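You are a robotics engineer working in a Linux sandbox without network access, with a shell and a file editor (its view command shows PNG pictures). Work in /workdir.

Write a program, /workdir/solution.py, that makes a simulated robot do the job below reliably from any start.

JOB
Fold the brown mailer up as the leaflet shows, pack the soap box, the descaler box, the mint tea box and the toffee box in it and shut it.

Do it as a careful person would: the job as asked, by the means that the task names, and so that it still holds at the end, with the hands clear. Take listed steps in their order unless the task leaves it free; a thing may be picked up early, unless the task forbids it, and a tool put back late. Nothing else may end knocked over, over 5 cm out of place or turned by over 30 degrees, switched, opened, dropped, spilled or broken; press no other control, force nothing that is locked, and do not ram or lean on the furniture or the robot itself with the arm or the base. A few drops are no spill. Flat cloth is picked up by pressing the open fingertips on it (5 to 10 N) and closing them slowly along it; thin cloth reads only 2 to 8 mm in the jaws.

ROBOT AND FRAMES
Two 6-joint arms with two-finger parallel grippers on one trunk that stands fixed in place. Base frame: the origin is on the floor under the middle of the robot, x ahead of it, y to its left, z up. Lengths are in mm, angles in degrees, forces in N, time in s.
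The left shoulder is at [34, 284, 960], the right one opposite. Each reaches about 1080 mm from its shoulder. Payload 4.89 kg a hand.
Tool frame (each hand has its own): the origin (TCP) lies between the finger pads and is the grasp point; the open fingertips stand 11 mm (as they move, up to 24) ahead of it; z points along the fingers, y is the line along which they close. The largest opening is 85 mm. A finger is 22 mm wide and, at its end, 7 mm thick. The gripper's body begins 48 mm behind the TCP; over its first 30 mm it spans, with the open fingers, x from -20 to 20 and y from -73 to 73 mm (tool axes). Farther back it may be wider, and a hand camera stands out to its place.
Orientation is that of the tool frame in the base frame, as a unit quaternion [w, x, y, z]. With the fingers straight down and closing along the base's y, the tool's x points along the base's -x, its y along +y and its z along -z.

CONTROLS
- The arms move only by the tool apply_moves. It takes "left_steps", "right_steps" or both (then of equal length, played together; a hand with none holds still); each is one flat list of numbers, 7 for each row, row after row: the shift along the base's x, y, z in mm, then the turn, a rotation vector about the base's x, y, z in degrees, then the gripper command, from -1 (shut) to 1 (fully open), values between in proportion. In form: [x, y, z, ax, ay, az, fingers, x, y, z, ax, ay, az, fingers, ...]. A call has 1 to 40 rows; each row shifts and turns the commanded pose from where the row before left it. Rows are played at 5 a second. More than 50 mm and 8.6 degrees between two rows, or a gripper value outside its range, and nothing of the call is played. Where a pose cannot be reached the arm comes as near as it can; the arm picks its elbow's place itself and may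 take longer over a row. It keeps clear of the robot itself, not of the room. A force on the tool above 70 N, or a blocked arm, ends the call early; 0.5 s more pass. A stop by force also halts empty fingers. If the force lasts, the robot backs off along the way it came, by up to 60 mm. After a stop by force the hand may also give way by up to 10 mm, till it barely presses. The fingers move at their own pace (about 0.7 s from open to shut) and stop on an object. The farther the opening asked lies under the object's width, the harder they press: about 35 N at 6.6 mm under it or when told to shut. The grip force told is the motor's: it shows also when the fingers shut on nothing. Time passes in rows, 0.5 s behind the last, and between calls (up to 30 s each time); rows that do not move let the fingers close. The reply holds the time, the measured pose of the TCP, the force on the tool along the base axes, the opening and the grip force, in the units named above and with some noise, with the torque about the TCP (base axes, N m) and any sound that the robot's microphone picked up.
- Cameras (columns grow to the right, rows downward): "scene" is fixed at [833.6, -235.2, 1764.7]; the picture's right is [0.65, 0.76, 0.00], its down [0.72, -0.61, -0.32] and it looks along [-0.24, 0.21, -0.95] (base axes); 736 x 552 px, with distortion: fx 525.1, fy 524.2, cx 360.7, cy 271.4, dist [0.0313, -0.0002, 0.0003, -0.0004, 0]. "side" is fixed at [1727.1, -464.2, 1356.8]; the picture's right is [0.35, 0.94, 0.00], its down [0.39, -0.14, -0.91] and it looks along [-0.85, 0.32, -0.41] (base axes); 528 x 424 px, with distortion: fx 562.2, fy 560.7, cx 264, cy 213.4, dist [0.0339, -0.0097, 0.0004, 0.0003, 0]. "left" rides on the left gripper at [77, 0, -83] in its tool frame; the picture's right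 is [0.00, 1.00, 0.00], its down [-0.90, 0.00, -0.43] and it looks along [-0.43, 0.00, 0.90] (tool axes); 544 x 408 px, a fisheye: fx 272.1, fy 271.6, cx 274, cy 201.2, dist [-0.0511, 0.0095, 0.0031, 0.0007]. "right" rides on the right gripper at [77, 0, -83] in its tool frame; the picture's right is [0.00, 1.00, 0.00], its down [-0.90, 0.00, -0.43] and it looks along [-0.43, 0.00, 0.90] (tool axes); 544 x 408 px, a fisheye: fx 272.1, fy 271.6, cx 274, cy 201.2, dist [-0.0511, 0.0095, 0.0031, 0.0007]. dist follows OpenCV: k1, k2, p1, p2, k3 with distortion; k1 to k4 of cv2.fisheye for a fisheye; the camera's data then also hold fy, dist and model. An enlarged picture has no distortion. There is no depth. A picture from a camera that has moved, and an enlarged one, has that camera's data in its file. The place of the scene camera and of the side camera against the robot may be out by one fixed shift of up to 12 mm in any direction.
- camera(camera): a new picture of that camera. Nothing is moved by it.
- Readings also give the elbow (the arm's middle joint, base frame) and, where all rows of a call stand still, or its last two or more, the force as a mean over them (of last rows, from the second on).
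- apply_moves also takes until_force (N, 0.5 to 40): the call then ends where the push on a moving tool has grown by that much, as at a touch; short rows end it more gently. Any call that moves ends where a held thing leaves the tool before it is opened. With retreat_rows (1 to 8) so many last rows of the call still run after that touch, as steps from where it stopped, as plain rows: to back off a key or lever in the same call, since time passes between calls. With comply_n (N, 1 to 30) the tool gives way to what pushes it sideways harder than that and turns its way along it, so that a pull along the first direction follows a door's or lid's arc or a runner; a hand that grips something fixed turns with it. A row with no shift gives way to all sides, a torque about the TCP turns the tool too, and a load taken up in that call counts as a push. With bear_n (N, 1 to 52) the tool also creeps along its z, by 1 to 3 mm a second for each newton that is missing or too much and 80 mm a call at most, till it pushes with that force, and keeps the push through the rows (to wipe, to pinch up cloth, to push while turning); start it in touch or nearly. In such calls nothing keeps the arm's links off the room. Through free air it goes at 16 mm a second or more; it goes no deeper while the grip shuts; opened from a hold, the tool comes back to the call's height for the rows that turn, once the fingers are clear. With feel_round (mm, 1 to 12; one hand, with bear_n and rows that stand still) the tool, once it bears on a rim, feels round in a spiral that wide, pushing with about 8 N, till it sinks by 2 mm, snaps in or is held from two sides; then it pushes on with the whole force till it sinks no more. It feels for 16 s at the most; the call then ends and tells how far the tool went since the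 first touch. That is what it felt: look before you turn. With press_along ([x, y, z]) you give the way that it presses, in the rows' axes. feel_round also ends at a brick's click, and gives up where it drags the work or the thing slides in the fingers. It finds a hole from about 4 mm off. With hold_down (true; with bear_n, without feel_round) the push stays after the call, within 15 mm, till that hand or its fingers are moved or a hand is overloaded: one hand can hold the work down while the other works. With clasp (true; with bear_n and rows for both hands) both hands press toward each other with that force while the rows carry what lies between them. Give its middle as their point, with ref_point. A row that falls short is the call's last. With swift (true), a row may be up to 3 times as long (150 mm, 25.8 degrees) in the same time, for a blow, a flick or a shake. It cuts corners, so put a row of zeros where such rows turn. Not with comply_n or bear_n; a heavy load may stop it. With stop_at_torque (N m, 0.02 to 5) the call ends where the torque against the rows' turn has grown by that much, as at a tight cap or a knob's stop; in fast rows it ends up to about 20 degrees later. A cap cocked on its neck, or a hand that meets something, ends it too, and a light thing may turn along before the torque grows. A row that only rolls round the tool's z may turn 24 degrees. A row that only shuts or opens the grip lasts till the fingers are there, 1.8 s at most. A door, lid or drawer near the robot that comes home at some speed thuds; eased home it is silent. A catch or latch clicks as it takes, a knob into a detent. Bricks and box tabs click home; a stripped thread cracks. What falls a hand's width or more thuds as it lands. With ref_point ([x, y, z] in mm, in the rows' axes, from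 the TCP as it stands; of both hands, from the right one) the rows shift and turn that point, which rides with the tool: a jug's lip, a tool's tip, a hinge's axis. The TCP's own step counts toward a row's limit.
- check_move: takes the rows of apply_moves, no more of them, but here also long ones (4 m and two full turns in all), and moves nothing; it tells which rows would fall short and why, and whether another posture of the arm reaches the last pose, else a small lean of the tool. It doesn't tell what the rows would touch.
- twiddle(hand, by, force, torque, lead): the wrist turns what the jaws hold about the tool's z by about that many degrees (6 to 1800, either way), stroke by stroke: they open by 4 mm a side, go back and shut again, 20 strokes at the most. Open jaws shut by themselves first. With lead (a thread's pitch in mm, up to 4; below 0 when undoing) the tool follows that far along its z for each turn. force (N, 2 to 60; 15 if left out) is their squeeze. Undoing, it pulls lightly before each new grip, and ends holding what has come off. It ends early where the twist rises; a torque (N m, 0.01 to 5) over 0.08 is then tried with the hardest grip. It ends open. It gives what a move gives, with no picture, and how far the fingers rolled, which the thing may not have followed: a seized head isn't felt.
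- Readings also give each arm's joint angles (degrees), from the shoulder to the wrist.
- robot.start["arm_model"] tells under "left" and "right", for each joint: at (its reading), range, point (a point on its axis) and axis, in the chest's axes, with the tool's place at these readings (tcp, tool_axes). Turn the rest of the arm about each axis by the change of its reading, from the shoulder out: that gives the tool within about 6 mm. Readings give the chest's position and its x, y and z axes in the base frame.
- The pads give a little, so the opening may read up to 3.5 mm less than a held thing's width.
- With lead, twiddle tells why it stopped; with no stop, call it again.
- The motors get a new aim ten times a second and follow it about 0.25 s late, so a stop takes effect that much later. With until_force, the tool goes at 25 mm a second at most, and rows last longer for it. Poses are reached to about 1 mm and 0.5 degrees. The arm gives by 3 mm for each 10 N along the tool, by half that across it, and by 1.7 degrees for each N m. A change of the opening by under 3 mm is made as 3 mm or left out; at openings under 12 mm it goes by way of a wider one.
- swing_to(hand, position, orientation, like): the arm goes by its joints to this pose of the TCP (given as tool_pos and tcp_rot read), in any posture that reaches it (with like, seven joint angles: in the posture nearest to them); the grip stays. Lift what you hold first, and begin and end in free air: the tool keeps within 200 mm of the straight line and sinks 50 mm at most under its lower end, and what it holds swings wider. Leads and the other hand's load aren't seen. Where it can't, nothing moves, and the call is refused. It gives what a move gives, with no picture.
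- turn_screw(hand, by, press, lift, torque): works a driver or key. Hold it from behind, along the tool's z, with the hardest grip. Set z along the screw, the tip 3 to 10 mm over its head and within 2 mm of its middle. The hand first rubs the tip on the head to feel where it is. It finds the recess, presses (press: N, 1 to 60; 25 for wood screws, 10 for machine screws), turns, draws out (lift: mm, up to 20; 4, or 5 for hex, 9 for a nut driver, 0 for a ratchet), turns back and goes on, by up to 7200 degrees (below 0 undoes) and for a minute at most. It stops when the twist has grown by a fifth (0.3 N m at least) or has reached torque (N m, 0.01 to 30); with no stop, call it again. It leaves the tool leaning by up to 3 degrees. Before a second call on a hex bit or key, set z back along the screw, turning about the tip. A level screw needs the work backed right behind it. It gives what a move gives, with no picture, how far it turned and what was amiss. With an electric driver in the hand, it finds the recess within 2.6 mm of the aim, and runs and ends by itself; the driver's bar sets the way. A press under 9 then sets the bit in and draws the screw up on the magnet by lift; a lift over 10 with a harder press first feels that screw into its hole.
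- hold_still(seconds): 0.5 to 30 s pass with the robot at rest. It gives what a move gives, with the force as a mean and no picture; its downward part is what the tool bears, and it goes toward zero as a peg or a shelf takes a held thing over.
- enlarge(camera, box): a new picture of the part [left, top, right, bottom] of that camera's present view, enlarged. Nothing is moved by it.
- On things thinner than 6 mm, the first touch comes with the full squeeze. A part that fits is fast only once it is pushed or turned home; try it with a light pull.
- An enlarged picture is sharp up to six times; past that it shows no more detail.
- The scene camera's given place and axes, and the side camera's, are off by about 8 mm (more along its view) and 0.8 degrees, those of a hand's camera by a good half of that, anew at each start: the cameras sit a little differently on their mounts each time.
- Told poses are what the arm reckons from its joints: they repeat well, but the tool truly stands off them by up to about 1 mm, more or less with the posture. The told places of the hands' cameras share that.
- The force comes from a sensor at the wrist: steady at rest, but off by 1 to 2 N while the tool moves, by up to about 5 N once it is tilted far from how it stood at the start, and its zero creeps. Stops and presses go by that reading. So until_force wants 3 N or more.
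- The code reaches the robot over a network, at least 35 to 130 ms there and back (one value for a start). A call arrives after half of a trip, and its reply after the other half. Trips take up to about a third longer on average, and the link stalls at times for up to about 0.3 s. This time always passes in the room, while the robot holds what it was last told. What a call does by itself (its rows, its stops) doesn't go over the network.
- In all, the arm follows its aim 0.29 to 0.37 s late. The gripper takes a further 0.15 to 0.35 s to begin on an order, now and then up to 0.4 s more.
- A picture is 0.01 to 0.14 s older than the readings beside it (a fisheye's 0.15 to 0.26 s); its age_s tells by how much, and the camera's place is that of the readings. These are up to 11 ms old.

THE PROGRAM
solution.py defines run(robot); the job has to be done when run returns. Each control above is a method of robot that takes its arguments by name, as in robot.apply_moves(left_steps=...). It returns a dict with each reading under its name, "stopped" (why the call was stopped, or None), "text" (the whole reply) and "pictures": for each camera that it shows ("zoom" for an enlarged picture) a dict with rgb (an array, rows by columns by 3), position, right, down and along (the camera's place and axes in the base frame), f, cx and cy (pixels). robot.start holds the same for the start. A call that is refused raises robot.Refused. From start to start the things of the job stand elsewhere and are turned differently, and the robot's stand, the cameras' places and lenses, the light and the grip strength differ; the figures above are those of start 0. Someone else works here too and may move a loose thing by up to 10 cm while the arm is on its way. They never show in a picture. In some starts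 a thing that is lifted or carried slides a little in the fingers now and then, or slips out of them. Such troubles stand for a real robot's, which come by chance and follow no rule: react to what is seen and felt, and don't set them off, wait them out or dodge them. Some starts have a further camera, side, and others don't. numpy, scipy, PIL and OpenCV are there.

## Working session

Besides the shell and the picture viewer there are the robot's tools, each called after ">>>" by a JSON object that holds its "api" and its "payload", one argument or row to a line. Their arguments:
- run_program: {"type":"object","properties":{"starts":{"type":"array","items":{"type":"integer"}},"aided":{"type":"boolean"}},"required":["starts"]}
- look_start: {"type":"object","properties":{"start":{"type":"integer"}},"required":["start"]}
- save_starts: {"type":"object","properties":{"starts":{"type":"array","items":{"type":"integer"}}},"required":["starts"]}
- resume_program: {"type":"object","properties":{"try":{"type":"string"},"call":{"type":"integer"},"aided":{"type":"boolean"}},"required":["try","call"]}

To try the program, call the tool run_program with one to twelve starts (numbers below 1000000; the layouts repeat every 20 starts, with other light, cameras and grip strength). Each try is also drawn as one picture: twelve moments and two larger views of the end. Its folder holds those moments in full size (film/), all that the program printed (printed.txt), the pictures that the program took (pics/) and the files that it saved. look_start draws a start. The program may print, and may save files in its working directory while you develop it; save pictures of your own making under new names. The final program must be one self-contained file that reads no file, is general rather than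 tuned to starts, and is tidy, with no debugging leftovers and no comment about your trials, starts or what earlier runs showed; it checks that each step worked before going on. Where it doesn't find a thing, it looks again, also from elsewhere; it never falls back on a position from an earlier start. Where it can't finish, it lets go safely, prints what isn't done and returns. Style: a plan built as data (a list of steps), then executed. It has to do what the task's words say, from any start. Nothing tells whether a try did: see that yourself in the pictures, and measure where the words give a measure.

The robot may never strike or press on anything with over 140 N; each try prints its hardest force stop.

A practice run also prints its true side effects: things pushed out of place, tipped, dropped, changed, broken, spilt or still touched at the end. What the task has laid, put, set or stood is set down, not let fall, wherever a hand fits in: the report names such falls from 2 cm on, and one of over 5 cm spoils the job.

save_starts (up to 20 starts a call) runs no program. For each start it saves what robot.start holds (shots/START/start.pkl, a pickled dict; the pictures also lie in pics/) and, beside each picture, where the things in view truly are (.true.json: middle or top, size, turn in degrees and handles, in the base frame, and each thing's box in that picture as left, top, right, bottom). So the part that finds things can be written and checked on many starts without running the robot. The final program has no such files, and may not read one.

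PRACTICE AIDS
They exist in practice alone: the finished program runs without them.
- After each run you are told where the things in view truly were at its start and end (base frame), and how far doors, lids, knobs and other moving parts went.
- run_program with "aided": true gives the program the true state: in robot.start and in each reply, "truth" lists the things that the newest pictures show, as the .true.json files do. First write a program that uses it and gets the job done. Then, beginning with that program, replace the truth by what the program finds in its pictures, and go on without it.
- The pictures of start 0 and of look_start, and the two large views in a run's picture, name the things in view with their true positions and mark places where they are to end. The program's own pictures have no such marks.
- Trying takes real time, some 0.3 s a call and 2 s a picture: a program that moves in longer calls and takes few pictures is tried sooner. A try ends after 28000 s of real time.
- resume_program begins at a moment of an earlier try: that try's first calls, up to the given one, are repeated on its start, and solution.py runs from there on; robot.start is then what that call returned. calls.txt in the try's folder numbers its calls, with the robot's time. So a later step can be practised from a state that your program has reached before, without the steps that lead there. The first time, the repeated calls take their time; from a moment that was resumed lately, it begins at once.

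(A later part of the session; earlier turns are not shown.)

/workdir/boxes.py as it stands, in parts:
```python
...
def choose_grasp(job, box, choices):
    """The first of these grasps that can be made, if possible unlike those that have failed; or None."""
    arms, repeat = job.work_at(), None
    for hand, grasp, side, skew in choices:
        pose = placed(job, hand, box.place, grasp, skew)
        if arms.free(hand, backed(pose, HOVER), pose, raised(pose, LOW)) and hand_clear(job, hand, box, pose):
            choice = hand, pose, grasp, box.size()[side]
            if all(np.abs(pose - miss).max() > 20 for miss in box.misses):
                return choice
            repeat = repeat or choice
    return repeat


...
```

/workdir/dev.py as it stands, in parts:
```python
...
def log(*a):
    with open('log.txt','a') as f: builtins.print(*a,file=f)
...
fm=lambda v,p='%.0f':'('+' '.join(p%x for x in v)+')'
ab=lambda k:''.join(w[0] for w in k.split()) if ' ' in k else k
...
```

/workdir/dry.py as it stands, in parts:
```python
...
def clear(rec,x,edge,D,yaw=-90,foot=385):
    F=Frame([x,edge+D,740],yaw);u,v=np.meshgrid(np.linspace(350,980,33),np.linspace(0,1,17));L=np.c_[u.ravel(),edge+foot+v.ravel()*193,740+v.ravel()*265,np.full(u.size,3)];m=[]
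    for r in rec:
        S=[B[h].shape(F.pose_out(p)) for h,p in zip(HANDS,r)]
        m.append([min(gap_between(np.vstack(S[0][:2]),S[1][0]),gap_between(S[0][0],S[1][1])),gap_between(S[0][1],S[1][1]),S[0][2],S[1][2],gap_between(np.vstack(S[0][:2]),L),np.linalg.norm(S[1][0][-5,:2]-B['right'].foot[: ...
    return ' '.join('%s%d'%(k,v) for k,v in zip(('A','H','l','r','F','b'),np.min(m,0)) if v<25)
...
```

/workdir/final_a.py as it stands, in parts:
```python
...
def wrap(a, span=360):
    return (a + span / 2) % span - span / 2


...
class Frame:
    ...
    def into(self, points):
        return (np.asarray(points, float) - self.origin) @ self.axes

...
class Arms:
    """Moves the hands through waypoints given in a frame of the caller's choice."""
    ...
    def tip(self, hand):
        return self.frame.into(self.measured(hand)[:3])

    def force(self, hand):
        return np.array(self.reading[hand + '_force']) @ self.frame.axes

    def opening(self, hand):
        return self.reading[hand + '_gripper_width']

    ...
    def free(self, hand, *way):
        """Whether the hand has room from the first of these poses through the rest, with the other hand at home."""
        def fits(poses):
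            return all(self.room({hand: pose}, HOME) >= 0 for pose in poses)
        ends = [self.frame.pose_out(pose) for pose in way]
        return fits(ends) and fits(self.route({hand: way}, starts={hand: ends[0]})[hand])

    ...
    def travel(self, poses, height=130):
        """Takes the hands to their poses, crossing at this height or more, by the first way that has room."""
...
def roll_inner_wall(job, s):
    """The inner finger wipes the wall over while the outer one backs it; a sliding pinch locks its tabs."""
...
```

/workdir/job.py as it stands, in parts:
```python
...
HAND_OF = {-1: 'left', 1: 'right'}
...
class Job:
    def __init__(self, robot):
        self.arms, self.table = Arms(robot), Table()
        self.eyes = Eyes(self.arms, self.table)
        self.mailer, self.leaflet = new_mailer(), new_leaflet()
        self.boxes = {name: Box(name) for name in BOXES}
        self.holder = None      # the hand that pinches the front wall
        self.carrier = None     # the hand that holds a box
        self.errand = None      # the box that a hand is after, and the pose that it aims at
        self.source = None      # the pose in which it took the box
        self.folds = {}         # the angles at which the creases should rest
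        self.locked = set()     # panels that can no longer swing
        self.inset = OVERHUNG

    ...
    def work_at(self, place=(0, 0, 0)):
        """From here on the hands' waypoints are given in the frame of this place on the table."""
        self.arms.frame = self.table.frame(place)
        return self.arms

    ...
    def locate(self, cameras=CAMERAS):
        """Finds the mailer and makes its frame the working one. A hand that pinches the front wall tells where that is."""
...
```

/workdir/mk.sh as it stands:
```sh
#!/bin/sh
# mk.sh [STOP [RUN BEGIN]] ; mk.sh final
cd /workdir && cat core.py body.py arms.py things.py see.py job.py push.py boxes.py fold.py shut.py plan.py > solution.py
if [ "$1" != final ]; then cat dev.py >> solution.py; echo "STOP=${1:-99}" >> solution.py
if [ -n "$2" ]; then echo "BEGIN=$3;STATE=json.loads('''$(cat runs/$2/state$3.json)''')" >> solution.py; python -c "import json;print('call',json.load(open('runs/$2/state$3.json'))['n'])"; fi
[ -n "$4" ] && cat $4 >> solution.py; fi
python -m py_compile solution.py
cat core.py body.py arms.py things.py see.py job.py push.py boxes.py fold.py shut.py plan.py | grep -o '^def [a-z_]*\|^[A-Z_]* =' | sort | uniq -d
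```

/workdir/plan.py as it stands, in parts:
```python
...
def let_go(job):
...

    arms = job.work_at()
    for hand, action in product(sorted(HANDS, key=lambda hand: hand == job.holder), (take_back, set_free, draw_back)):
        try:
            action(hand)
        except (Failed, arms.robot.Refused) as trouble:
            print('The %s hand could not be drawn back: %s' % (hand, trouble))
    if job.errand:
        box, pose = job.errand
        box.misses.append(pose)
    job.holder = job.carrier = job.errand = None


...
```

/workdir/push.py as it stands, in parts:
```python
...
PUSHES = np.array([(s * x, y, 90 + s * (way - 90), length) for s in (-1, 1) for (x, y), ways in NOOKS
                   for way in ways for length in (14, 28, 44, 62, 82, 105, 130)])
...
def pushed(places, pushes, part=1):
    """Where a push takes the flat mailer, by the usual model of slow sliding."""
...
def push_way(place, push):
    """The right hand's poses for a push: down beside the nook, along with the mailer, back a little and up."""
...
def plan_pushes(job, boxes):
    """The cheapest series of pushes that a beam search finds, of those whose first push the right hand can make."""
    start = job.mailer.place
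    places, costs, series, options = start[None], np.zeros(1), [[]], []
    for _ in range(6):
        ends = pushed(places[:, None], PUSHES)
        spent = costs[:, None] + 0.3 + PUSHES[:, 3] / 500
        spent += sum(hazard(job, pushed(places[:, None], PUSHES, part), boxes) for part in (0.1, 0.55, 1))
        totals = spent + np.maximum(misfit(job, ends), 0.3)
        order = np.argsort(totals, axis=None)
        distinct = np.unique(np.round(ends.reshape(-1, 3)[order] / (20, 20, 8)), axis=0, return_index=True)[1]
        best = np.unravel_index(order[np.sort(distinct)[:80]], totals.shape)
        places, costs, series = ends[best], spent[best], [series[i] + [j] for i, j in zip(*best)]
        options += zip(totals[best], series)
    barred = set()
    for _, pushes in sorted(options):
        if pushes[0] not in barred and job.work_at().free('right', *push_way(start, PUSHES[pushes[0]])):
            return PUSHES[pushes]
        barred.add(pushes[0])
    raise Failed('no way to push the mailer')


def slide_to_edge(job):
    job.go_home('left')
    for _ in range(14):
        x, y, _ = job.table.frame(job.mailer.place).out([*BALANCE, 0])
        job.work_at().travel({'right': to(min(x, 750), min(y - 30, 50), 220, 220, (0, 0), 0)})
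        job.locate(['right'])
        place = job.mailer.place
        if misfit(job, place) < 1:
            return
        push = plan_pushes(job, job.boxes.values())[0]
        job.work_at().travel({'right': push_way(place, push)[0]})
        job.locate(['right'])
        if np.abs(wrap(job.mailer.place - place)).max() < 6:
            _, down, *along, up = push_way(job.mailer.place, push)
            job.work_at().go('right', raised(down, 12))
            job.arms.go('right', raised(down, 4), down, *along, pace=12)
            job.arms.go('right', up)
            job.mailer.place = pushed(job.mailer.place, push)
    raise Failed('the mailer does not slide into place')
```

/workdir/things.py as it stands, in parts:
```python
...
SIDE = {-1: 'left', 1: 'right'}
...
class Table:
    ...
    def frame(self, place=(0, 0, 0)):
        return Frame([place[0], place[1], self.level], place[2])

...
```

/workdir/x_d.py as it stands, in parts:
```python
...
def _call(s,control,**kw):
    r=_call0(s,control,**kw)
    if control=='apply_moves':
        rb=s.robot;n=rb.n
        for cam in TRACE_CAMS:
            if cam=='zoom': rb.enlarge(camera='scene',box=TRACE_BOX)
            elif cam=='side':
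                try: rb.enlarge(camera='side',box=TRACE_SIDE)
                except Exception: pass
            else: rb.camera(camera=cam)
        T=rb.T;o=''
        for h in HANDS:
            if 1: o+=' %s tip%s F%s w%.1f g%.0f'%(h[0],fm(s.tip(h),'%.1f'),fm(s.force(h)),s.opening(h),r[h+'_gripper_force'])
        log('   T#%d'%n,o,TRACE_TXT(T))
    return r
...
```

```bash
cd /workdir && cat x_d.py; sed -n '/^class Thing/,/^class Table/p' things.py; ls x_*; awk '$2>500 && $2<640' runs/064_start155/calls.txt | tr '\n' ';' | sed 's/apply_moves/m/g; s/ s / /g'
```

```text
TRACE_CAMS=['right'];ATTEMPTS=1
TRACE_TXT=lambda T:' '.join('%s=%.0f'%(ab(k),T[k]['now']) for k in('lid','tuck flap','left lid wing','right lid wing','back wall','front wall') if k in T)+' M'+fm([*T['mailer']['centre'],T['mailer']['yaw'],T['mailer']['tilt']],'%.1f')
_play0=Arms.play
def _play(s,paths,**o):
    if 'right' in paths and not o and s.frame.pose_into(paths['right'][-1])[2]<135 and abs(s.frame.pose_into(paths['right'][-1])[0]-15)<3 and len(paths['right'])<38:
        for i in range(0,len(paths['right']),3): _play0(s,{h:p[i:i+3] for h,p in paths.items()})
        return True
    return _play0(s,paths,**o)
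_call0=Arms.call
def _call(s,control,**kw):
    r=_call0(s,control,**kw)
    if control=='apply_moves':
        rb=s.robot;n=rb.n
        for cam in TRACE_CAMS:
            if cam=='zoom': rb.enlarge(camera='scene',box=TRACE_BOX)
            elif cam=='side':
                try: rb.enlarge(camera='side',box=TRACE_SIDE)
                except Exception: pass
            else: rb.camera(camera=cam)
        T=rb.T;o=''
        for h in HANDS:
            if 1: o+=' %s tip%s F%s w%.1f g%.0f'%(h[0],fm(s.tip(h),'%.1f'),fm(s.force(h)),s.opening(h),r[h+'_gripper_force'])
        log('   T#%d'%n,o,TRACE_TXT(T))
    return r
Arms.call=_call
class Thing:
    """Convex solids of one colour. The state holds their place and, for the mailer, its crease angles."""

    def __init__(self, name, colour, shape, yaws, inset=-20):
        self.name, self.colour, self.shape = name, colour, shape
        self.yaws, self.inset = yaws, inset     # how it may be turned, and how near to the table's edge it may stand
        self.state, self.lost = {}, False
        self.postures = [{}]                    # the ways in which it may lie

    @property
    def place(self):
        return np.array([self.state[key] for key in ('x', 'y', 'yaw')])

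    @place.setter
    def place(self, place):
        self.state.update(zip(('x', 'y', 'yaw'), place))

    def solids(self, state, table):
        frame = Frame([state['x'], state['y'], table.level + state.get('z', 0)], state['yaw'])
        return [frame.out(solid) for solid in self.shape(state)]


def new_mailer():
    return Thing('mailer', BROWN, lambda folds: [panel_corners(panel, folds) for panel in PANELS], range(-180, 180, 5))


class Box(Thing):
    def __init__(self, name):
        super().__init__(name, BOXES[name][1], self.block, range(-180, 180, 12))
        self.postures = [{'on edge': False}, {'on edge': True}]
        self.misses = []    # the hand's poses in the tries to move it that have failed

    def size(self, state=None):
        length, width, height = BOXES[self.name][0]
        return np.array((length, height, width) if (state or self.state).get('on edge') else (length, width, height))

    def block(self, state):
        length, width, height = self.size(state)
        return [prism(rectangle(-length / 2, length / 2, -width / 2, width / 2), 0, height)]


LEAFLET = np.array([(-210, -96, 0), (210, -96, 0), (-210, 52, 265), (210, 52, 265)], float)


def new_leaflet():
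    return Thing('leaflet', WHITE, lambda state: [LEAFLET], range(-30, 31, 3), 100)


TABLE_SIZE = 860, 700
CELL = 4    # the plan of the table is a grid of cells this wide
GRID = np.stack(np.meshgrid(np.arange(100., 1300, CELL), np.arange(-620., 720, CELL), indexing='ij'), -1)


class Table:
x_c.py
x_d.py
x_e.py
x_f.py
x_o.py
x_t.py
x_trace.py
281 500.5 m;282 504.0 m;283 508.1 m;284 509.8 m;285 511.0 m;286 513.3 m;287 514.1 m;288 516.0 m;289 519.3 m;290 520.7 m;291 525.1 m;292 526.4 m;293 527.8 m;294 533.5 m;295 538.3 m;296 539.4 hold_still;297 539.4 enlarge;298 539.5 camera;299 539.6 camera;300 542.5 m;301 543.6 hold_still;302 543.6 enlarge;303 543.7 camera;304 543.8 camera;305 545.7 m;306 548.8 m;307 549.8 hold_still;308 549.9 enlarge;309 550.0 camera;310 550.1 camera;311 553.2 m;312 555.7 m;313 557.3 m;314 561.4 m;315 564.8 m;316 567.8 m;317 571.0 m;318 571.8 m;319 573.7 m;320 575.3 m;321 576.6 m;322 579.7 m;323 581.7 m;324 583.2 m;325 586.0 m;326 588.0 m;327 589.9 m;328 591.8 m;329 595.5 m;330 596.8 m;331 599.5 m;332 604.3 m;333 608.1 m;334 609.1 hold_still;335 609.2 camera;336 610.5 m;337 611.5 hold_still;338 611.6 camera;339 613.9 m;340 616.0 m;341 617.2 m;342 622.5 m;343 623.5 hold_still;344 623.5 enlarge;345 623.6 camera;346 627.6 m;347 630.7 m;348 632.0 m;349 633.4 m;350 634.5 m;351 636.1 m;352 637.2 hold_still;353 637.2 camera;
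```

```bash
cd /workdir && python - <<'E'
def sub(f,a,b):
    s=open(f).read(); assert s.count(a)==1,(f,a,s.count(a)); open(f,'w').write(s.replace(a,b))
sub('things.py',"""        self.misses = []    # the hand's poses in the tries to move it that have failed
""","")
sub('things.py',"""        self.postures = [{}]                    # the ways in which it may lie
""","""        self.postures = [{}]                    # the ways in which it may lie
        self.misses = []                        # the hand's poses in the tries to move it that have failed
""")
sub('things.py',"""    def solids(self, state, table):
""","""    def untried(self, pose):
        return all(np.abs(pose - miss).max() > 20 for miss in self.misses)

    def solids(self, state, table):
""")
sub('boxes.py',"            if all(np.abs(pose - miss).max() > 20 for miss in box.misses):","            if box.untried(pose):")
sub('job.py',"# the box that a hand is after","# the thing that a hand is after")
sub('plan.py',"""        box, pose = job.errand
        box.misses.append(pose)""","""        thing, pose = job.errand
        thing.misses.append(pose)""")
sub('push.py',"""        if pushes[0] not in barred and job.work_at().free('right', *push_way(start, PUSHES[pushes[0]])):
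            return PUSHES[pushes]
        barred.add(pushes[0])
""","""        if pushes[0] not in barred:
            way = push_way(start, PUSHES[pushes[0]])
            if job.mailer.untried(way[0]) and job.work_at().free('right', *way):
                return PUSHES[pushes]
            barred.add(pushes[0])
""")
sub('push.py',"""        job.work_at().travel({'right': push_way(place, push)[0]})
        job.locate(['right'])
""","""        over_nook = push_way(place, push)[0]
        job.errand = job.mailer, over_nook
        job.work_at().travel({'right': over_nook})
        job.locate(['scene', 'right'])
""")
sub('push.py',"""            job.mailer.place = pushed(job.mailer.place, push)
""","""            job.mailer.place = pushed(job.mailer.place, push)
        job.errand = None
""")
E
cat > x_r.py <<'E'
_call0=Arms.call;_ON=[]
def _call(s,control,**kw):
    r=_call0(s,control,**kw)
    if control=='apply_moves' and _ON and HAND_OF[_ON[0]]+'_steps' in kw and len(kw)<4 and HAND_OF[-_ON[0]]+'_steps' not in kw:
        rb=s.robot;T=rb.T;h=HAND_OF[_ON[0]];sd=SIDE[_ON[0]];M=T['mailer']
        log('   T#%d'%rb.n,'tip%s F%s w%.1f g%.0f oF%s'%(fm(s.tip(h),'%.1f'),fm(s.force(h)),s.opening(h),r[h+'_gripper_force'],fm(s.force(HAND_OF[-_ON[0]]))),
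            ' '.join('%s=%.0f%s'%(ab(k),T[k]['now'],'?'*(T[k]['n']!=rb.n)) for k in [sd+p for p in(' outer wall',' wall top',' inner wall',' back ear',' front ear')]+['back wall','front wall'] if k in T),
            'M'+fm([*s.frame.into(M['centre']),wrap(M['yaw']-s.frame.yaw),M['tilt']],'%.1f')+'?'*(M['n']!=rb.n))
    return r
Arms.call=_call
def _roll(job,s):
    _ON[:]=[s]
    try: roll_inner_wall(job,s)
    finally: _ON.clear()
PLAN=[(p[0],_roll,*p[2:]) if p[1] is roll_inner_wall else p for p in PLAN]
E
./mk.sh 16 "" "" x_r.py
```

```text
(no output)
```

>>> {"api": "run_program", "payload": {
  "starts": [146,144,155,125,166,164],
  "aided": true
}}

```text
start 146: the program ran to its end; ended at 645 s after 357 calls; force stops 0; side effects: welcome front is still touched; picture: runs/065_start146/film.png
truly, at the start (base frame, mm): brown mailer middle [732.0, 11.0, 741.0], turned 53.0 degrees; soap box middle [382.0, -87.0, 749.0], turned 98.0 degrees; brown mailer inside top [729.0, 13.0, 743.0], turned 53.0 degrees; descaler box middle [421.0, 19.0, 748.0], turned 146.0 degrees; mint tea box middle [898.0, 255.0, 749.0], turned -147.0 degrees; toffee box middle [996.0, 48.0, 748.0], turned 28.0 degrees; leaflet middle [590.0, 381.0, 873.0], turned 5.0 degrees; brown mailer right lid wing middle [656.0, 206.0, 741.0], turned to 0.0 degrees (shut 90.0, open 0.0); brown mailer right back ear middle [735.0, 161.0, 741.0], turned to 0.0 degrees (shut 90.0, open 0.0); brown mailer left inner wall middle [614.0, -145.0, 741.0], turned to 0.0 degrees (shut 90.0, open 0.0); brown mailer tuck flap middle [524.0, 169.0, 741.0], turned to -0.0 degrees (shut 90.0, open 0.0); brown mailer lid middle [591.0, 118.0, 741.0], turned to -0.0 degrees (shut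 90.0, open 0.0); brown mailer left wall top middle [634.0, -119.0, 741.0], turned to 0.0 degrees (shut 90.0, open 0.0); brown mailer right inner wall middle [851.0, 167.0, 741.0], turned to 0.0 degrees (shut 90.0, open 0.0); brown mailer left outer wall middle [655.0, -92.0, 741.0], turned to -0.0 degrees (shut 90.0, open 0.0); brown mailer right wall top middle [831.0, 141.0, 741.0], turned to 0.0 degrees (shut 90.0, open 0.0)
truly, at the end (base frame, mm): brown mailer middle [596.0, -83.0, 742.0], turned -90.0 degrees; soap box middle [301.0, -81.0, 749.0], turned 68.0 degrees; brown mailer inside top [600.0, -83.0, 743.0], turned -90.0 degrees; descaler box middle [342.0, 40.0, 748.0], turned 146.0 degrees; mint tea box middle [344.0, 169.0, 749.0], turned -101.0 degrees; toffee box middle [282.0, 260.0, 748.0], turned 88.0 degrees; brown mailer left front ear middle [563.0, 12.0, 771.0], turned to 89.5 degrees (shut 90.0, open 0.0); brown mailer left wall top middle [596.0, 12.0, 803.0], turned to 88.9 degrees (shut 90.0, open 0.0); brown mailer left inner wall middle [596.0, 9.0, 773.0], turned to 90.4 degrees (shut 90.0, open 0.0); brown mailer left outer wall middle [596.0, 16.0, 772.0], turned to 89.5 degrees (shut 90.0, open 0.0); brown mailer front wall middle [537.0, -83.0, 772.0], turned to 90.0 degrees (shut 90.0, open 0.0); brown mailer left back ear middle [629.0, 12.0, 771.0], turned to 89.5 degrees (shut 90.0, open 0.0); brown mailer back wall middle [655.0, -83.0, 772.0], turned to 90.0 degrees (shut 90.0, open 0.0); brown mailer left lid wing middle [653.0, 27.0, 861.0], turned to 1.3 degrees (shut 90.0, open 0.0); brown mailer right lid wing middle [654.0, -192.0, 861.0], turned to 1.3 degrees (shut 90.0, open 0.0); brown mailer right wall top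 middle [597.0, -178.0, 803.0], turned to 88.6 degrees (shut 90.0, open 0.0)
truly, parts that move: brown mailer right lid wing turns from 90 (shut) to 0 (open) degrees: 0 at the start, 0 to 1.4 on the way, 1.3 at the end; brown mailer right back ear turns from 90 (shut) to 0 (open) degrees: 0 at the start, -20.2 to 148.7 on the way, 89.6 at the end; brown mailer left inner wall turns from 90 (shut) to 0 (open) degrees: 0 at the start, 0 to 109.2 on the way, 90.4 at the end; brown mailer tuck flap turns from 90 (shut) to 0 (open) degrees: -0 at the start, -0 to -0 on the way, 0 at the end; brown mailer lid turns from 90 (shut) to 0 (open) degrees: -0 at the start, -0 to 10.9 on the way, 0.8 at the end; brown mailer left wall top turns from 90 (shut) to 0 (open) degrees: 0 at the start, -0.8 to 98.2 on the way, 88.9 at the end; brown mailer right inner wall turns from 90 (shut) to 0 (open) degrees: 0 at the start, 0 to 109.9 on the way, 91.3 at the end; brown mailer left outer wall turns from 90 (shut) to 0 (open) degrees: -0 at the start, -0.2 to 90.4 on the way, 89.5 at the end
The mailer is folded, packed and shut.

start 144: the program ran to its end; ended at 660 s after 344 calls; force stops 0; side effects: welcome front is still touched; picture: runs/065_start144/film.png
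truly, at the start (base frame, mm): brown mailer middle [694.0, -76.0, 741.0], turned 14.0 degrees; soap box middle [371.0, -41.0, 749.0], turned -128.0 degrees; brown mailer inside top [693.0, -72.0, 743.0], turned 14.0 degrees; descaler box middle [467.0, 12.0, 748.0], turned -18.0 degrees; mint tea box middle [889.0, 85.0, 749.0], turned -74.0 degrees; toffee box middle [986.0, 129.0, 748.0], turned -45.0 degrees; brown mailer left front ear middle [598.0, -191.0, 741.0], turned to -0.0 degrees (shut 90.0, open 0.0); brown mailer left outer wall middle [569.0, -107.0, 741.0], turned to -0.0 degrees (shut 90.0, open 0.0); brown mailer left wall top middle [536.0, -115.0, 741.0], turned to 0.0 degrees (shut 90.0, open 0.0); brown mailer front wall middle [716.0, -162.0, 741.0], turned to 0.0 degrees (shut 90.0, open 0.0); brown mailer left inner wall middle [504.0, -123.0, 741.0], turned to 0.0 degrees (shut 90.0, open 0.0); leaflet middle [645.0, 394.0, 873.0], turned -2.0 degrees; brown mailer left back ear middle [555.0, -19.0, 741.0], turned to 0.0 degrees (shut 90.0, open 0.0); brown mailer back wall middle [673.0, 11.0, 741.0], turned to -0.0 degrees (shut 90.0, open 0.0); brown mailer right front ear middle [833.0, -132.0, 741.0], turned to -0.0 degrees (shut 90.0, open 0.0); brown mailer tuck flap middle [631.0, 178.0, 741.0], turned to -0.0 degrees (shut 90.0, open 0.0)
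truly, at the end (base frame, mm): brown mailer middle [596.0, -81.0, 742.0], turned -90.0 degrees; soap box middle [359.0, 79.0, 749.0], turned -158.0 degrees; brown mailer inside top [600.0, -81.0, 743.0], turned -90.0 degrees; descaler box middle [420.0, 199.0, 748.0], turned -19.0 degrees; mint tea box middle [321.0, 262.0, 749.0], turned -14.0 degrees; toffee box middle [320.0, -137.0, 748.0], turned -105.0 degrees; brown mailer left front ear middle [564.0, 14.0, 771.0], turned to 89.5 degrees (shut 90.0, open 0.0); brown mailer left wall top middle [597.0, 14.0, 803.0], turned to 87.6 degrees (shut 90.0, open 0.0); brown mailer left inner wall middle [596.0, 11.0, 773.0], turned to 91.7 degrees (shut 90.0, open 0.0); brown mailer left outer wall middle [597.0, 18.0, 772.0], turned to 89.5 degrees (shut 90.0, open 0.0); brown mailer front wall middle [537.0, -80.0, 772.0], turned to 89.8 degrees (shut 90.0, open 0.0); brown mailer left back ear middle [629.0, 14.0, 771.0], turned to 89.5 degrees (shut 90.0, open 0.0); brown mailer back wall middle [655.0, -81.0, 772.0], turned to 89.7 degrees (shut 90.0, open 0.0); brown mailer left lid wing middle [654.0, 28.0, 861.0], turned to 1.3 degrees (shut 90.0, open 0.0); brown mailer right lid wing middle [653.0, -191.0, 861.0], turned to 1.3 degrees (shut 90.0, open 0.0); brown mailer lid middle [654.0, -81.0, 860.0], turned to 1.2 degrees (shut 90.0, open 0.0)
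truly, parts that move: brown mailer left front ear turns from 90 (shut) to 0 (open) degrees: -0 at the start, -22.6 to 153.7 on the way, 89.5 at the end; brown mailer left outer wall turns from 90 (shut) to 0 (open) degrees: -0 at the start, -0.4 to 90.4 on the way, 89.5 at the end; brown mailer left wall top turns from 90 (shut) to 0 (open) degrees: 0 at the start, -1 to 96.3 on the way, 87.6 at the end; brown mailer front wall turns from 90 (shut) to 0 (open) degrees: 0 at the start, 0 to 144.5 on the way, 89.8 at the end; brown mailer left inner wall turns from 90 (shut) to 0 (open) degrees: 0 at the start, 0 to 110.9 on the way, 91.7 at the end; brown mailer left back ear turns from 90 (shut) to 0 (open) degrees: 0 at the start, -16.9 to 149.1 on the way, 89.5 at the end; brown mailer back wall turns from 90 (shut) to 0 (open) degrees: -0 at the start, -0 to 143.7 on the way, 89.7 at the end; brown mailer right front ear turns from 90 (shut) to 0 (open) degrees: -0 at the start, -22.6 to 154.5 on the way, 89.6 at the end
The mailer is folded, packed and shut.

start 155: the program ran to its end; ended at 525 s after 290 calls; force stops 0; side effects: welcome front is still touched; picture: runs/065_start155/film.png
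truly, at the start (base frame, mm): brown mailer middle [594.0, -103.0, 741.0], turned -8.0 degrees; soap box middle [427.0, 129.0, 749.0], turned 32.0 degrees; brown mailer inside top [595.0, -99.0, 743.0], turned -8.0 degrees; descaler box middle [278.0, -99.0, 748.0], turned 69.0 degrees; mint tea box middle [969.0, -142.0, 749.0], turned 171.0 degrees; toffee box middle [893.0, 63.0, 748.0], turned -83.0 degrees; leaflet middle [577.0, 334.0, 873.0], turned 4.0 degrees; brown mailer left lid wing middle [511.0, 90.0, 741.0], turned to 0.0 degrees (shut 90.0, open 0.0); brown mailer tuck flap middle [632.0, 156.0, 741.0], turned to -0.0 degrees (shut 90.0, open 0.0); brown mailer lid middle [620.0, 73.0, 741.0], turned to -0.0 degrees (shut 90.0, open 0.0); brown mailer right front ear middle [702.0, -207.0, 741.0], turned to -0.0 degrees (shut 90.0, open 0.0); brown mailer front wall middle [582.0, -191.0, 741.0], turned to 0.0 degrees (shut 90.0, open 0.0); brown mailer left back ear middle [487.0, 2.0, 741.0], turned to 0.0 degrees (shut 90.0, open 0.0); brown mailer back wall middle [607.0, -14.0, 741.0], turned to -0.0 degrees (shut 90.0, open 0.0); brown mailer right outer wall middle [722.0, -121.0, 741.0], turned to -0.0 degrees (shut 90.0, open 0.0); brown mailer right wall top middle [756.0, -126.0, 741.0], turned to 0.0 degrees (shut 90.0, open 0.0)
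truly, at the end (base frame, mm): brown mailer middle [596.0, -130.0, 742.0], turned -90.0 degrees; soap box middle [427.0, 129.0, 749.0], turned 32.0 degrees; brown mailer inside top [600.0, -130.0, 743.0], turned -90.0 degrees; descaler box middle [278.0, -99.0, 748.0], turned 69.0 degrees; mint tea box middle [320.0, 40.0, 749.0], turned 171.0 degrees; toffee box middle [280.0, 161.0, 748.0], turned -22.0 degrees; brown mailer left front ear middle [563.0, -34.0, 771.0], turned to 89.5 degrees (shut 90.0, open 0.0); brown mailer left wall top middle [596.0, -34.0, 803.0], turned to 89.0 degrees (shut 90.0, open 0.0); brown mailer left inner wall middle [596.0, -38.0, 773.0], turned to 90.3 degrees (shut 90.0, open 0.0); brown mailer left outer wall middle [596.0, -31.0, 772.0], turned to 89.5 degrees (shut 90.0, open 0.0); brown mailer front wall middle [537.0, -130.0, 772.0], turned to 90.0 degrees (shut 90.0, open 0.0); brown mailer left back ear middle [629.0, -35.0, 771.0], turned to 89.5 degrees (shut 90.0, open 0.0); brown mailer back wall middle [655.0, -130.0, 772.0], turned to 89.7 degrees (shut 90.0, open 0.0); brown mailer right lid wing middle [654.0, -239.0, 861.0], turned to 1.3 degrees (shut 90.0, open 0.0); brown mailer left lid wing middle [654.0, -20.0, 861.0], turned to 1.3 degrees (shut 90.0, open 0.0); brown mailer right wall top middle [596.0, -225.0, 803.0], turned to 87.6 degrees (shut 90.0, open 0.0)
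truly, parts that move: brown mailer left lid wing turns from 90 (shut) to 0 (open) degrees: 0 at the start, 0 to 1.5 on the way, 1.3 at the end; brown mailer tuck flap turns from 90 (shut) to 0 (open) degrees: -0 at the start, -0 to -0 on the way, 0 at the end; brown mailer lid turns from 90 (shut) to 0 (open) degrees: -0 at the start, -0 to 11.2 on the way, 0.8 at the end; brown mailer right front ear turns from 90 (shut) to 0 (open) degrees: -0 at the start, -20 to 157.1 on the way, 89.6 at the end; brown mailer front wall turns from 90 (shut) to 0 (open) degrees: 0 at the start, 0 to 143.6 on the way, 90 at the end; brown mailer left back ear turns from 90 (shut) to 0 (open) degrees: 0 at the start, -21.1 to 148.8 on the way, 89.5 at the end; brown mailer back wall turns from 90 (shut) to 0 (open) degrees: -0 at the start, -0 to 145.4 on the way, 89.7 at the end; brown mailer right outer wall turns from 90 (shut) to 0 (open) degrees: -0 at the start, -2 to 90.4 on the way, 89.9 at the end
The mailer is folded, packed and shut.

start 125: the program ran to its end; ended at 671 s after 362 calls; force stops 0; side effects: welcome front is still touched; picture: runs/065_start125/film.png
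truly, at the start (base frame, mm): brown mailer middle [666.0, -83.0, 741.0], turned 7.0 degrees; soap box middle [470.0, 39.0, 749.0], turned -59.0 degrees; brown mailer inside top [666.0, -79.0, 743.0], turned 7.0 degrees; descaler box middle [369.0, -123.0, 748.0], turned 152.0 degrees; mint tea box middle [991.0, -144.0, 749.0], turned -117.0 degrees; toffee box middle [963.0, -20.0, 748.0], turned -101.0 degrees; leaflet middle [710.0, 330.0, 873.0], turned -3.0 degrees; brown mailer left front ear middle [556.0, -184.0, 741.0], turned to -0.0 degrees (shut 90.0, open 0.0); brown mailer tuck flap middle [637.0, 177.0, 741.0], turned to -0.0 degrees (shut 90.0, open 0.0); brown mailer left wall top middle [504.0, -101.0, 741.0], turned to 0.0 degrees (shut 90.0, open 0.0); brown mailer left outer wall middle [538.0, -97.0, 741.0], turned to -0.0 degrees (shut 90.0, open 0.0); brown mailer left inner wall middle [471.0, -105.0, 741.0], turned to 0.0 degrees (shut 90.0, open 0.0); brown mailer front wall middle [676.0, -171.0, 741.0], turned to 0.0 degrees (shut 90.0, open 0.0); brown mailer lid middle [646.0, 94.0, 741.0], turned to -0.0 degrees (shut 90.0, open 0.0); brown mailer left lid wing middle [537.0, 82.0, 741.0], turned to 0.0 degrees (shut 90.0, open 0.0); brown mailer right lid wing middle [755.0, 107.0, 741.0], turned to 0.0 degrees (shut 90.0, open 0.0)
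truly, at the end (base frame, mm): brown mailer middle [596.0, -133.0, 742.0], turned -90.0 degrees; soap box middle [401.0, 60.0, 749.0], turned -59.0 degrees; brown mailer inside top [600.0, -133.0, 743.0], turned -90.0 degrees; descaler box middle [280.0, -119.0, 748.0], turned -178.0 degrees; mint tea box middle [379.0, 182.0, 749.0], turned -117.0 degrees; toffee box middle [298.0, 2.0, 748.0], turned -81.0 degrees; brown mailer left front ear middle [563.0, -38.0, 771.0], turned to 89.5 degrees (shut 90.0, open 0.0); brown mailer left wall top middle [595.0, -38.0, 802.0], turned to 92.6 degrees (shut 90.0, open 0.0); brown mailer left inner wall middle [595.0, -42.0, 772.0], turned to 86.7 degrees (shut 90.0, open 0.0); brown mailer front wall middle [537.0, -133.0, 772.0], turned to 90.3 degrees (shut 90.0, open 0.0); brown mailer left outer wall middle [595.0, -34.0, 772.0], turned to 89.6 degrees (shut 90.0, open 0.0); brown mailer left back ear middle [628.0, -38.0, 771.0], turned to 89.5 degrees (shut 90.0, open 0.0); brown mailer back wall middle [655.0, -133.0, 772.0], turned to 89.8 degrees (shut 90.0, open 0.0); brown mailer left lid wing middle [653.0, -23.0, 861.0], turned to 1.2 degrees (shut 90.0, open 0.0); brown mailer right lid wing middle [653.0, -242.0, 861.0], turned to 1.4 degrees (shut 90.0, open 0.0); brown mailer lid middle [654.0, -133.0, 860.0], turned to 1.2 degrees (shut 90.0, open 0.0)
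truly, parts that move: brown mailer left front ear turns from 90 (shut) to 0 (open) degrees: -0 at the start, -20.9 to 154.2 on the way, 89.5 at the end; brown mailer tuck flap turns from 90 (shut) to 0 (open) degrees: -0 at the start, -0 to -0 on the way, 0 at the end; brown mailer left wall top turns from 90 (shut) to 0 (open) degrees: 0 at the start, -0.9 to 98.6 on the way, 92.6 at the end; brown mailer left outer wall turns from 90 (shut) to 0 (open) degrees: -0 at the start, -0.4 to 90.4 on the way, 89.6 at the end; brown mailer left inner wall turns from 90 (shut) to 0 (open) degrees: 0 at the start, 0 to 110.2 on the way, 86.7 at the end; brown mailer front wall turns from 90 (shut) to 0 (open) degrees: 0 at the start, 0 to 143.9 on the way, 90.3 at the end; brown mailer lid turns from 90 (shut) to 0 (open) degrees: -0 at the start, -0 to 10.8 on the way, 1.2 at the end; brown mailer left lid wing turns from 90 (shut) to 0 (open) degrees: 0 at the start, 0 to 1.4 on the way, 1.2 at the end
Trying to roll the right inner wall over and lock it: the side wall is not in the jaws
The mailer is folded, packed and shut.

start 166: the program ran to its end; ended at 696 s after 377 calls; force stops 0; side effects: welcome front is still touched; picture: runs/065_start166/film.png
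truly, at the start (base frame, mm): brown mailer middle [732.0, 11.0, 741.0], turned 53.0 degrees; soap box middle [382.0, -87.0, 749.0], turned 98.0 degrees; brown mailer inside top [729.0, 13.0, 743.0], turned 53.0 degrees; descaler box middle [421.0, 19.0, 748.0], turned 146.0 degrees; mint tea box middle [898.0, 255.0, 749.0], turned -147.0 degrees; toffee box middle [996.0, 48.0, 748.0], turned 28.0 degrees; leaflet middle [590.0, 381.0, 873.0], turned 5.0 degrees; brown mailer right lid wing middle [656.0, 206.0, 741.0], turned to 0.0 degrees (shut 90.0, open 0.0); brown mailer left inner wall middle [614.0, -145.0, 741.0], turned to 0.0 degrees (shut 90.0, open 0.0); brown mailer right back ear middle [735.0, 161.0, 741.0], turned to 0.0 degrees (shut 90.0, open 0.0); brown mailer tuck flap middle [524.0, 169.0, 741.0], turned to -0.0 degrees (shut 90.0, open 0.0); brown mailer left wall top middle [634.0, -119.0, 741.0], turned to 0.0 degrees (shut 90.0, open 0.0); brown mailer left front ear middle [730.0, -139.0, 741.0], turned to -0.0 degrees (shut 90.0, open 0.0); brown mailer lid middle [591.0, 118.0, 741.0], turned to -0.0 degrees (shut 90.0, open 0.0); brown mailer left outer wall middle [655.0, -92.0, 741.0], turned to -0.0 degrees (shut 90.0, open 0.0); brown mailer back wall middle [661.0, 65.0, 741.0], turned to -0.0 degrees (shut 90.0, open 0.0)
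truly, at the end (base frame, mm): brown mailer middle [596.0, -82.0, 742.0], turned -90.0 degrees; soap box middle [320.0, -80.0, 749.0], turned 68.0 degrees; brown mailer inside top [600.0, -82.0, 743.0], turned -90.0 degrees; descaler box middle [360.0, 41.0, 748.0], turned 146.0 degrees; mint tea box middle [381.0, 159.0, 749.0], turned -145.0 degrees; toffee box middle [280.0, 222.0, 748.0], turned 87.0 degrees; brown mailer left front ear middle [563.0, 13.0, 771.0], turned to 89.5 degrees (shut 90.0, open 0.0); brown mailer left wall top middle [596.0, 13.0, 802.0], turned to 92.7 degrees (shut 90.0, open 0.0); brown mailer left inner wall middle [596.0, 9.0, 772.0], turned to 86.6 degrees (shut 90.0, open 0.0); brown mailer front wall middle [537.0, -82.0, 772.0], turned to 90.0 degrees (shut 90.0, open 0.0); brown mailer left outer wall middle [596.0, 16.0, 772.0], turned to 89.6 degrees (shut 90.0, open 0.0); brown mailer left back ear middle [629.0, 13.0, 771.0], turned to 89.5 degrees (shut 90.0, open 0.0); brown mailer back wall middle [655.0, -83.0, 772.0], turned to 89.7 degrees (shut 90.0, open 0.0); brown mailer left lid wing middle [654.0, 27.0, 861.0], turned to 1.3 degrees (shut 90.0, open 0.0); brown mailer right lid wing middle [653.0, -192.0, 861.0], turned to 1.3 degrees (shut 90.0, open 0.0); brown mailer lid middle [654.0, -83.0, 860.0], turned to 1.2 degrees (shut 90.0, open 0.0)
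truly, parts that move: brown mailer right lid wing turns from 90 (shut) to 0 (open) degrees: 0 at the start, 0 to 1.4 on the way, 1.3 at the end; brown mailer left inner wall turns from 90 (shut) to 0 (open) degrees: 0 at the start, 0 to 110.2 on the way, 86.6 at the end; brown mailer right back ear turns from 90 (shut) to 0 (open) degrees: 0 at the start, -6 to 151.8 on the way, 89.6 at the end; brown mailer tuck flap turns from 90 (shut) to 0 (open) degrees: -0 at the start, -0 to -0 on the way, 0 at the end; brown mailer left wall top turns from 90 (shut) to 0 (open) degrees: 0 at the start, -0.9 to 97.9 on the way, 92.7 at the end; brown mailer left front ear turns from 90 (shut) to 0 (open) degrees: -0 at the start, -22.2 to 154.5 on the way, 89.5 at the end; brown mailer lid turns from 90 (shut) to 0 (open) degrees: -0 at the start, -0.1 to 10.9 on the way, 1.2 at the end; brown mailer left outer wall turns from 90 (shut) to 0 (open) degrees: -0 at the start, -0.4 to 90.4 on the way, 89.6 at the end
The mailer is folded, packed and shut.

start 164: the program ran to its end; ended at 651 s after 351 calls; force stops 0; side effects: welcome front is still touched; picture: runs/065_start164/film.png
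truly, at the start (base frame, mm): brown mailer middle [694.0, -76.0, 741.0], turned 14.0 degrees; soap box middle [371.0, -41.0, 749.0], turned -128.0 degrees; brown mailer inside top [693.0, -72.0, 743.0], turned 14.0 degrees; descaler box middle [467.0, 12.0, 748.0], turned -18.0 degrees; mint tea box middle [889.0, 85.0, 749.0], turned -74.0 degrees; toffee box middle [986.0, 129.0, 748.0], turned -45.0 degrees; brown mailer left front ear middle [598.0, -191.0, 741.0], turned to -0.0 degrees (shut 90.0, open 0.0); brown mailer left inner wall middle [504.0, -123.0, 741.0], turned to 0.0 degrees (shut 90.0, open 0.0); brown mailer left wall top middle [536.0, -115.0, 741.0], turned to 0.0 degrees (shut 90.0, open 0.0); brown mailer left outer wall middle [569.0, -107.0, 741.0], turned to -0.0 degrees (shut 90.0, open 0.0); leaflet middle [645.0, 394.0, 873.0], turned -2.0 degrees; brown mailer tuck flap middle [631.0, 178.0, 741.0], turned to -0.0 degrees (shut 90.0, open 0.0); brown mailer front wall middle [716.0, -162.0, 741.0], turned to 0.0 degrees (shut 90.0, open 0.0); brown mailer lid middle [652.0, 96.0, 741.0], turned to -0.0 degrees (shut 90.0, open 0.0); brown mailer left lid wing middle [545.0, 71.0, 741.0], turned to 0.0 degrees (shut 90.0, open 0.0); brown mailer left back ear middle [555.0, -19.0, 741.0], turned to 0.0 degrees (shut 90.0, open 0.0)
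truly, at the end (base frame, mm): brown mailer middle [595.0, -83.0, 742.0], turned -90.0 degrees; soap box middle [319.0, 60.0, 749.0], turned -159.0 degrees; brown mailer inside top [599.0, -83.0, 743.0], turned -90.0 degrees; descaler box middle [401.0, 140.0, 748.0], turned -18.0 degrees; mint tea box middle [321.0, 241.0, 749.0], turned -13.0 degrees; toffee box middle [327.0, -142.0, 748.0], turned -21.0 degrees; brown mailer left front ear middle [563.0, 12.0, 771.0], turned to 89.5 degrees (shut 90.0, open 0.0); brown mailer left wall top middle [595.0, 12.0, 803.0], turned to 89.0 degrees (shut 90.0, open 0.0); brown mailer left inner wall middle [595.0, 8.0, 773.0], turned to 90.3 degrees (shut 90.0, open 0.0); brown mailer left outer wall middle [595.0, 15.0, 772.0], turned to 89.5 degrees (shut 90.0, open 0.0); brown mailer front wall middle [536.0, -83.0, 772.0], turned to 90.3 degrees (shut 90.0, open 0.0); brown mailer left back ear middle [628.0, 12.0, 771.0], turned to 89.5 degrees (shut 90.0, open 0.0); brown mailer back wall middle [654.0, -84.0, 772.0], turned to 89.8 degrees (shut 90.0, open 0.0); brown mailer right lid wing middle [652.0, -193.0, 861.0], turned to 1.3 degrees (shut 90.0, open 0.0); brown mailer left lid wing middle [653.0, 26.0, 861.0], turned to 1.3 degrees (shut 90.0, open 0.0); brown mailer right wall top middle [595.0, -179.0, 803.0], turned to 90.0 degrees (shut 90.0, open 0.0)
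truly, parts that move: brown mailer left front ear turns from 90 (shut) to 0 (open) degrees: -0 at the start, -21 to 153.7 on the way, 89.5 at the end; brown mailer left inner wall turns from 90 (shut) to 0 (open) degrees: 0 at the start, 0 to 110 on the way, 90.3 at the end; brown mailer left wall top turns from 90 (shut) to 0 (open) degrees: 0 at the start, -0.8 to 98.4 on the way, 89 at the end; brown mailer left outer wall turns from 90 (shut) to 0 (open) degrees: -0 at the start, -0.5 to 90.4 on the way, 89.5 at the end; brown mailer tuck flap turns from 90 (shut) to 0 (open) degrees: -0 at the start, -0 to -0 on the way, 0 at the end; brown mailer front wall turns from 90 (shut) to 0 (open) degrees: 0 at the start, 0 to 143.9 on the way, 90.3 at the end; brown mailer lid turns from 90 (shut) to 0 (open) degrees: -0 at the start, -0 to 10.6 on the way, 0.8 at the end; brown mailer left lid wing turns from 90 (shut) to 0 (open) degrees: 0 at the start, 0 to 1.5 on the way, 1.3 at the end
The mailer is folded, packed and shut.
```

```bash
cd /workdir; for d in runs/065_*; do echo == $d; grep -h '!!\|STOP\|SHORT\|thud\|Traceback\|END' $d/log.txt | grep -v 'left the tool'; done; sed -n '/^8 fold/,/^9 fold/p' runs/065_start146/log.txt | cut -c1-100
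```

```text
== runs/065_start125
!! Trying to roll the right inner wall over and lock it: the side wall is not in the jaws
!! The mailer is folded, packed and shut.
END #362 t670
== runs/065_start144
!! The mailer is folded, packed and shut.
END #344 t660
== runs/065_start146
!! The mailer is folded, packed and shut.
END #357 t645
== runs/065_start155
!! The mailer is folded, packed and shut.
END #290 t525
== runs/065_start164
!! The mailer is folded, packed and shut.
END #351 t651
== runs/065_start166
!! The mailer is folded, packed and shut.
END #377 t696
8 fold the front wall up  #90 t155
   #93 mailer r 243/247 (731 11 52) err(-0.9 -0.3 -0.5)
   #97 mailer sr 350/355 (731 11 53) err(-1.4 -0.1 -0.4)
   #103 mailer r 162/167 (777 -85 78) err(-0.3 0.3 -0.1)
   #107 mailer sr 308/317 (776 -84 78) err(-1.5 0.7 -0.1)
   #113 mailer r 204/209 (661 -38 37) err(-1.5 -0.1 -0.7)
   #117 mailer sr 202/221 (662 -37 38) err(-0.1 1.4 -0.3)
   #123 mailer r 136/136 (649 -162 -7) err(-2.1 0.0 -0.4)
   #127 mailer sr 257/258 (648 -161 -7) err(-2.8 0.7 -0.4)
   #133 mailer r 164/165 (677 -111 -23) err(-1.9 1.2 -0.4)
   #137 mailer sr 280/284 (677 -111 -23) err(-2.2 1.2 -0.3)
   #143 mailer r 153/153 (641 -136 -39) err(-2.2 1.5 -0.6)
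   #149 mailer slr 393/423 (641 -136 -39) err(-2.5 1.5 -0.7)
   #151 feel l 6.8 open 0.0
   #156 mailer slr 305/309 (640 -137 -39) err(-2.7 1.2 -0.7)
   #165 mailer slr 394/398 (641 -136 -38) err(-1.8 0.7 -0.4)
   es fw 1.00/0.12 true 84.5
9 fold the back wall up  #165 t298
```

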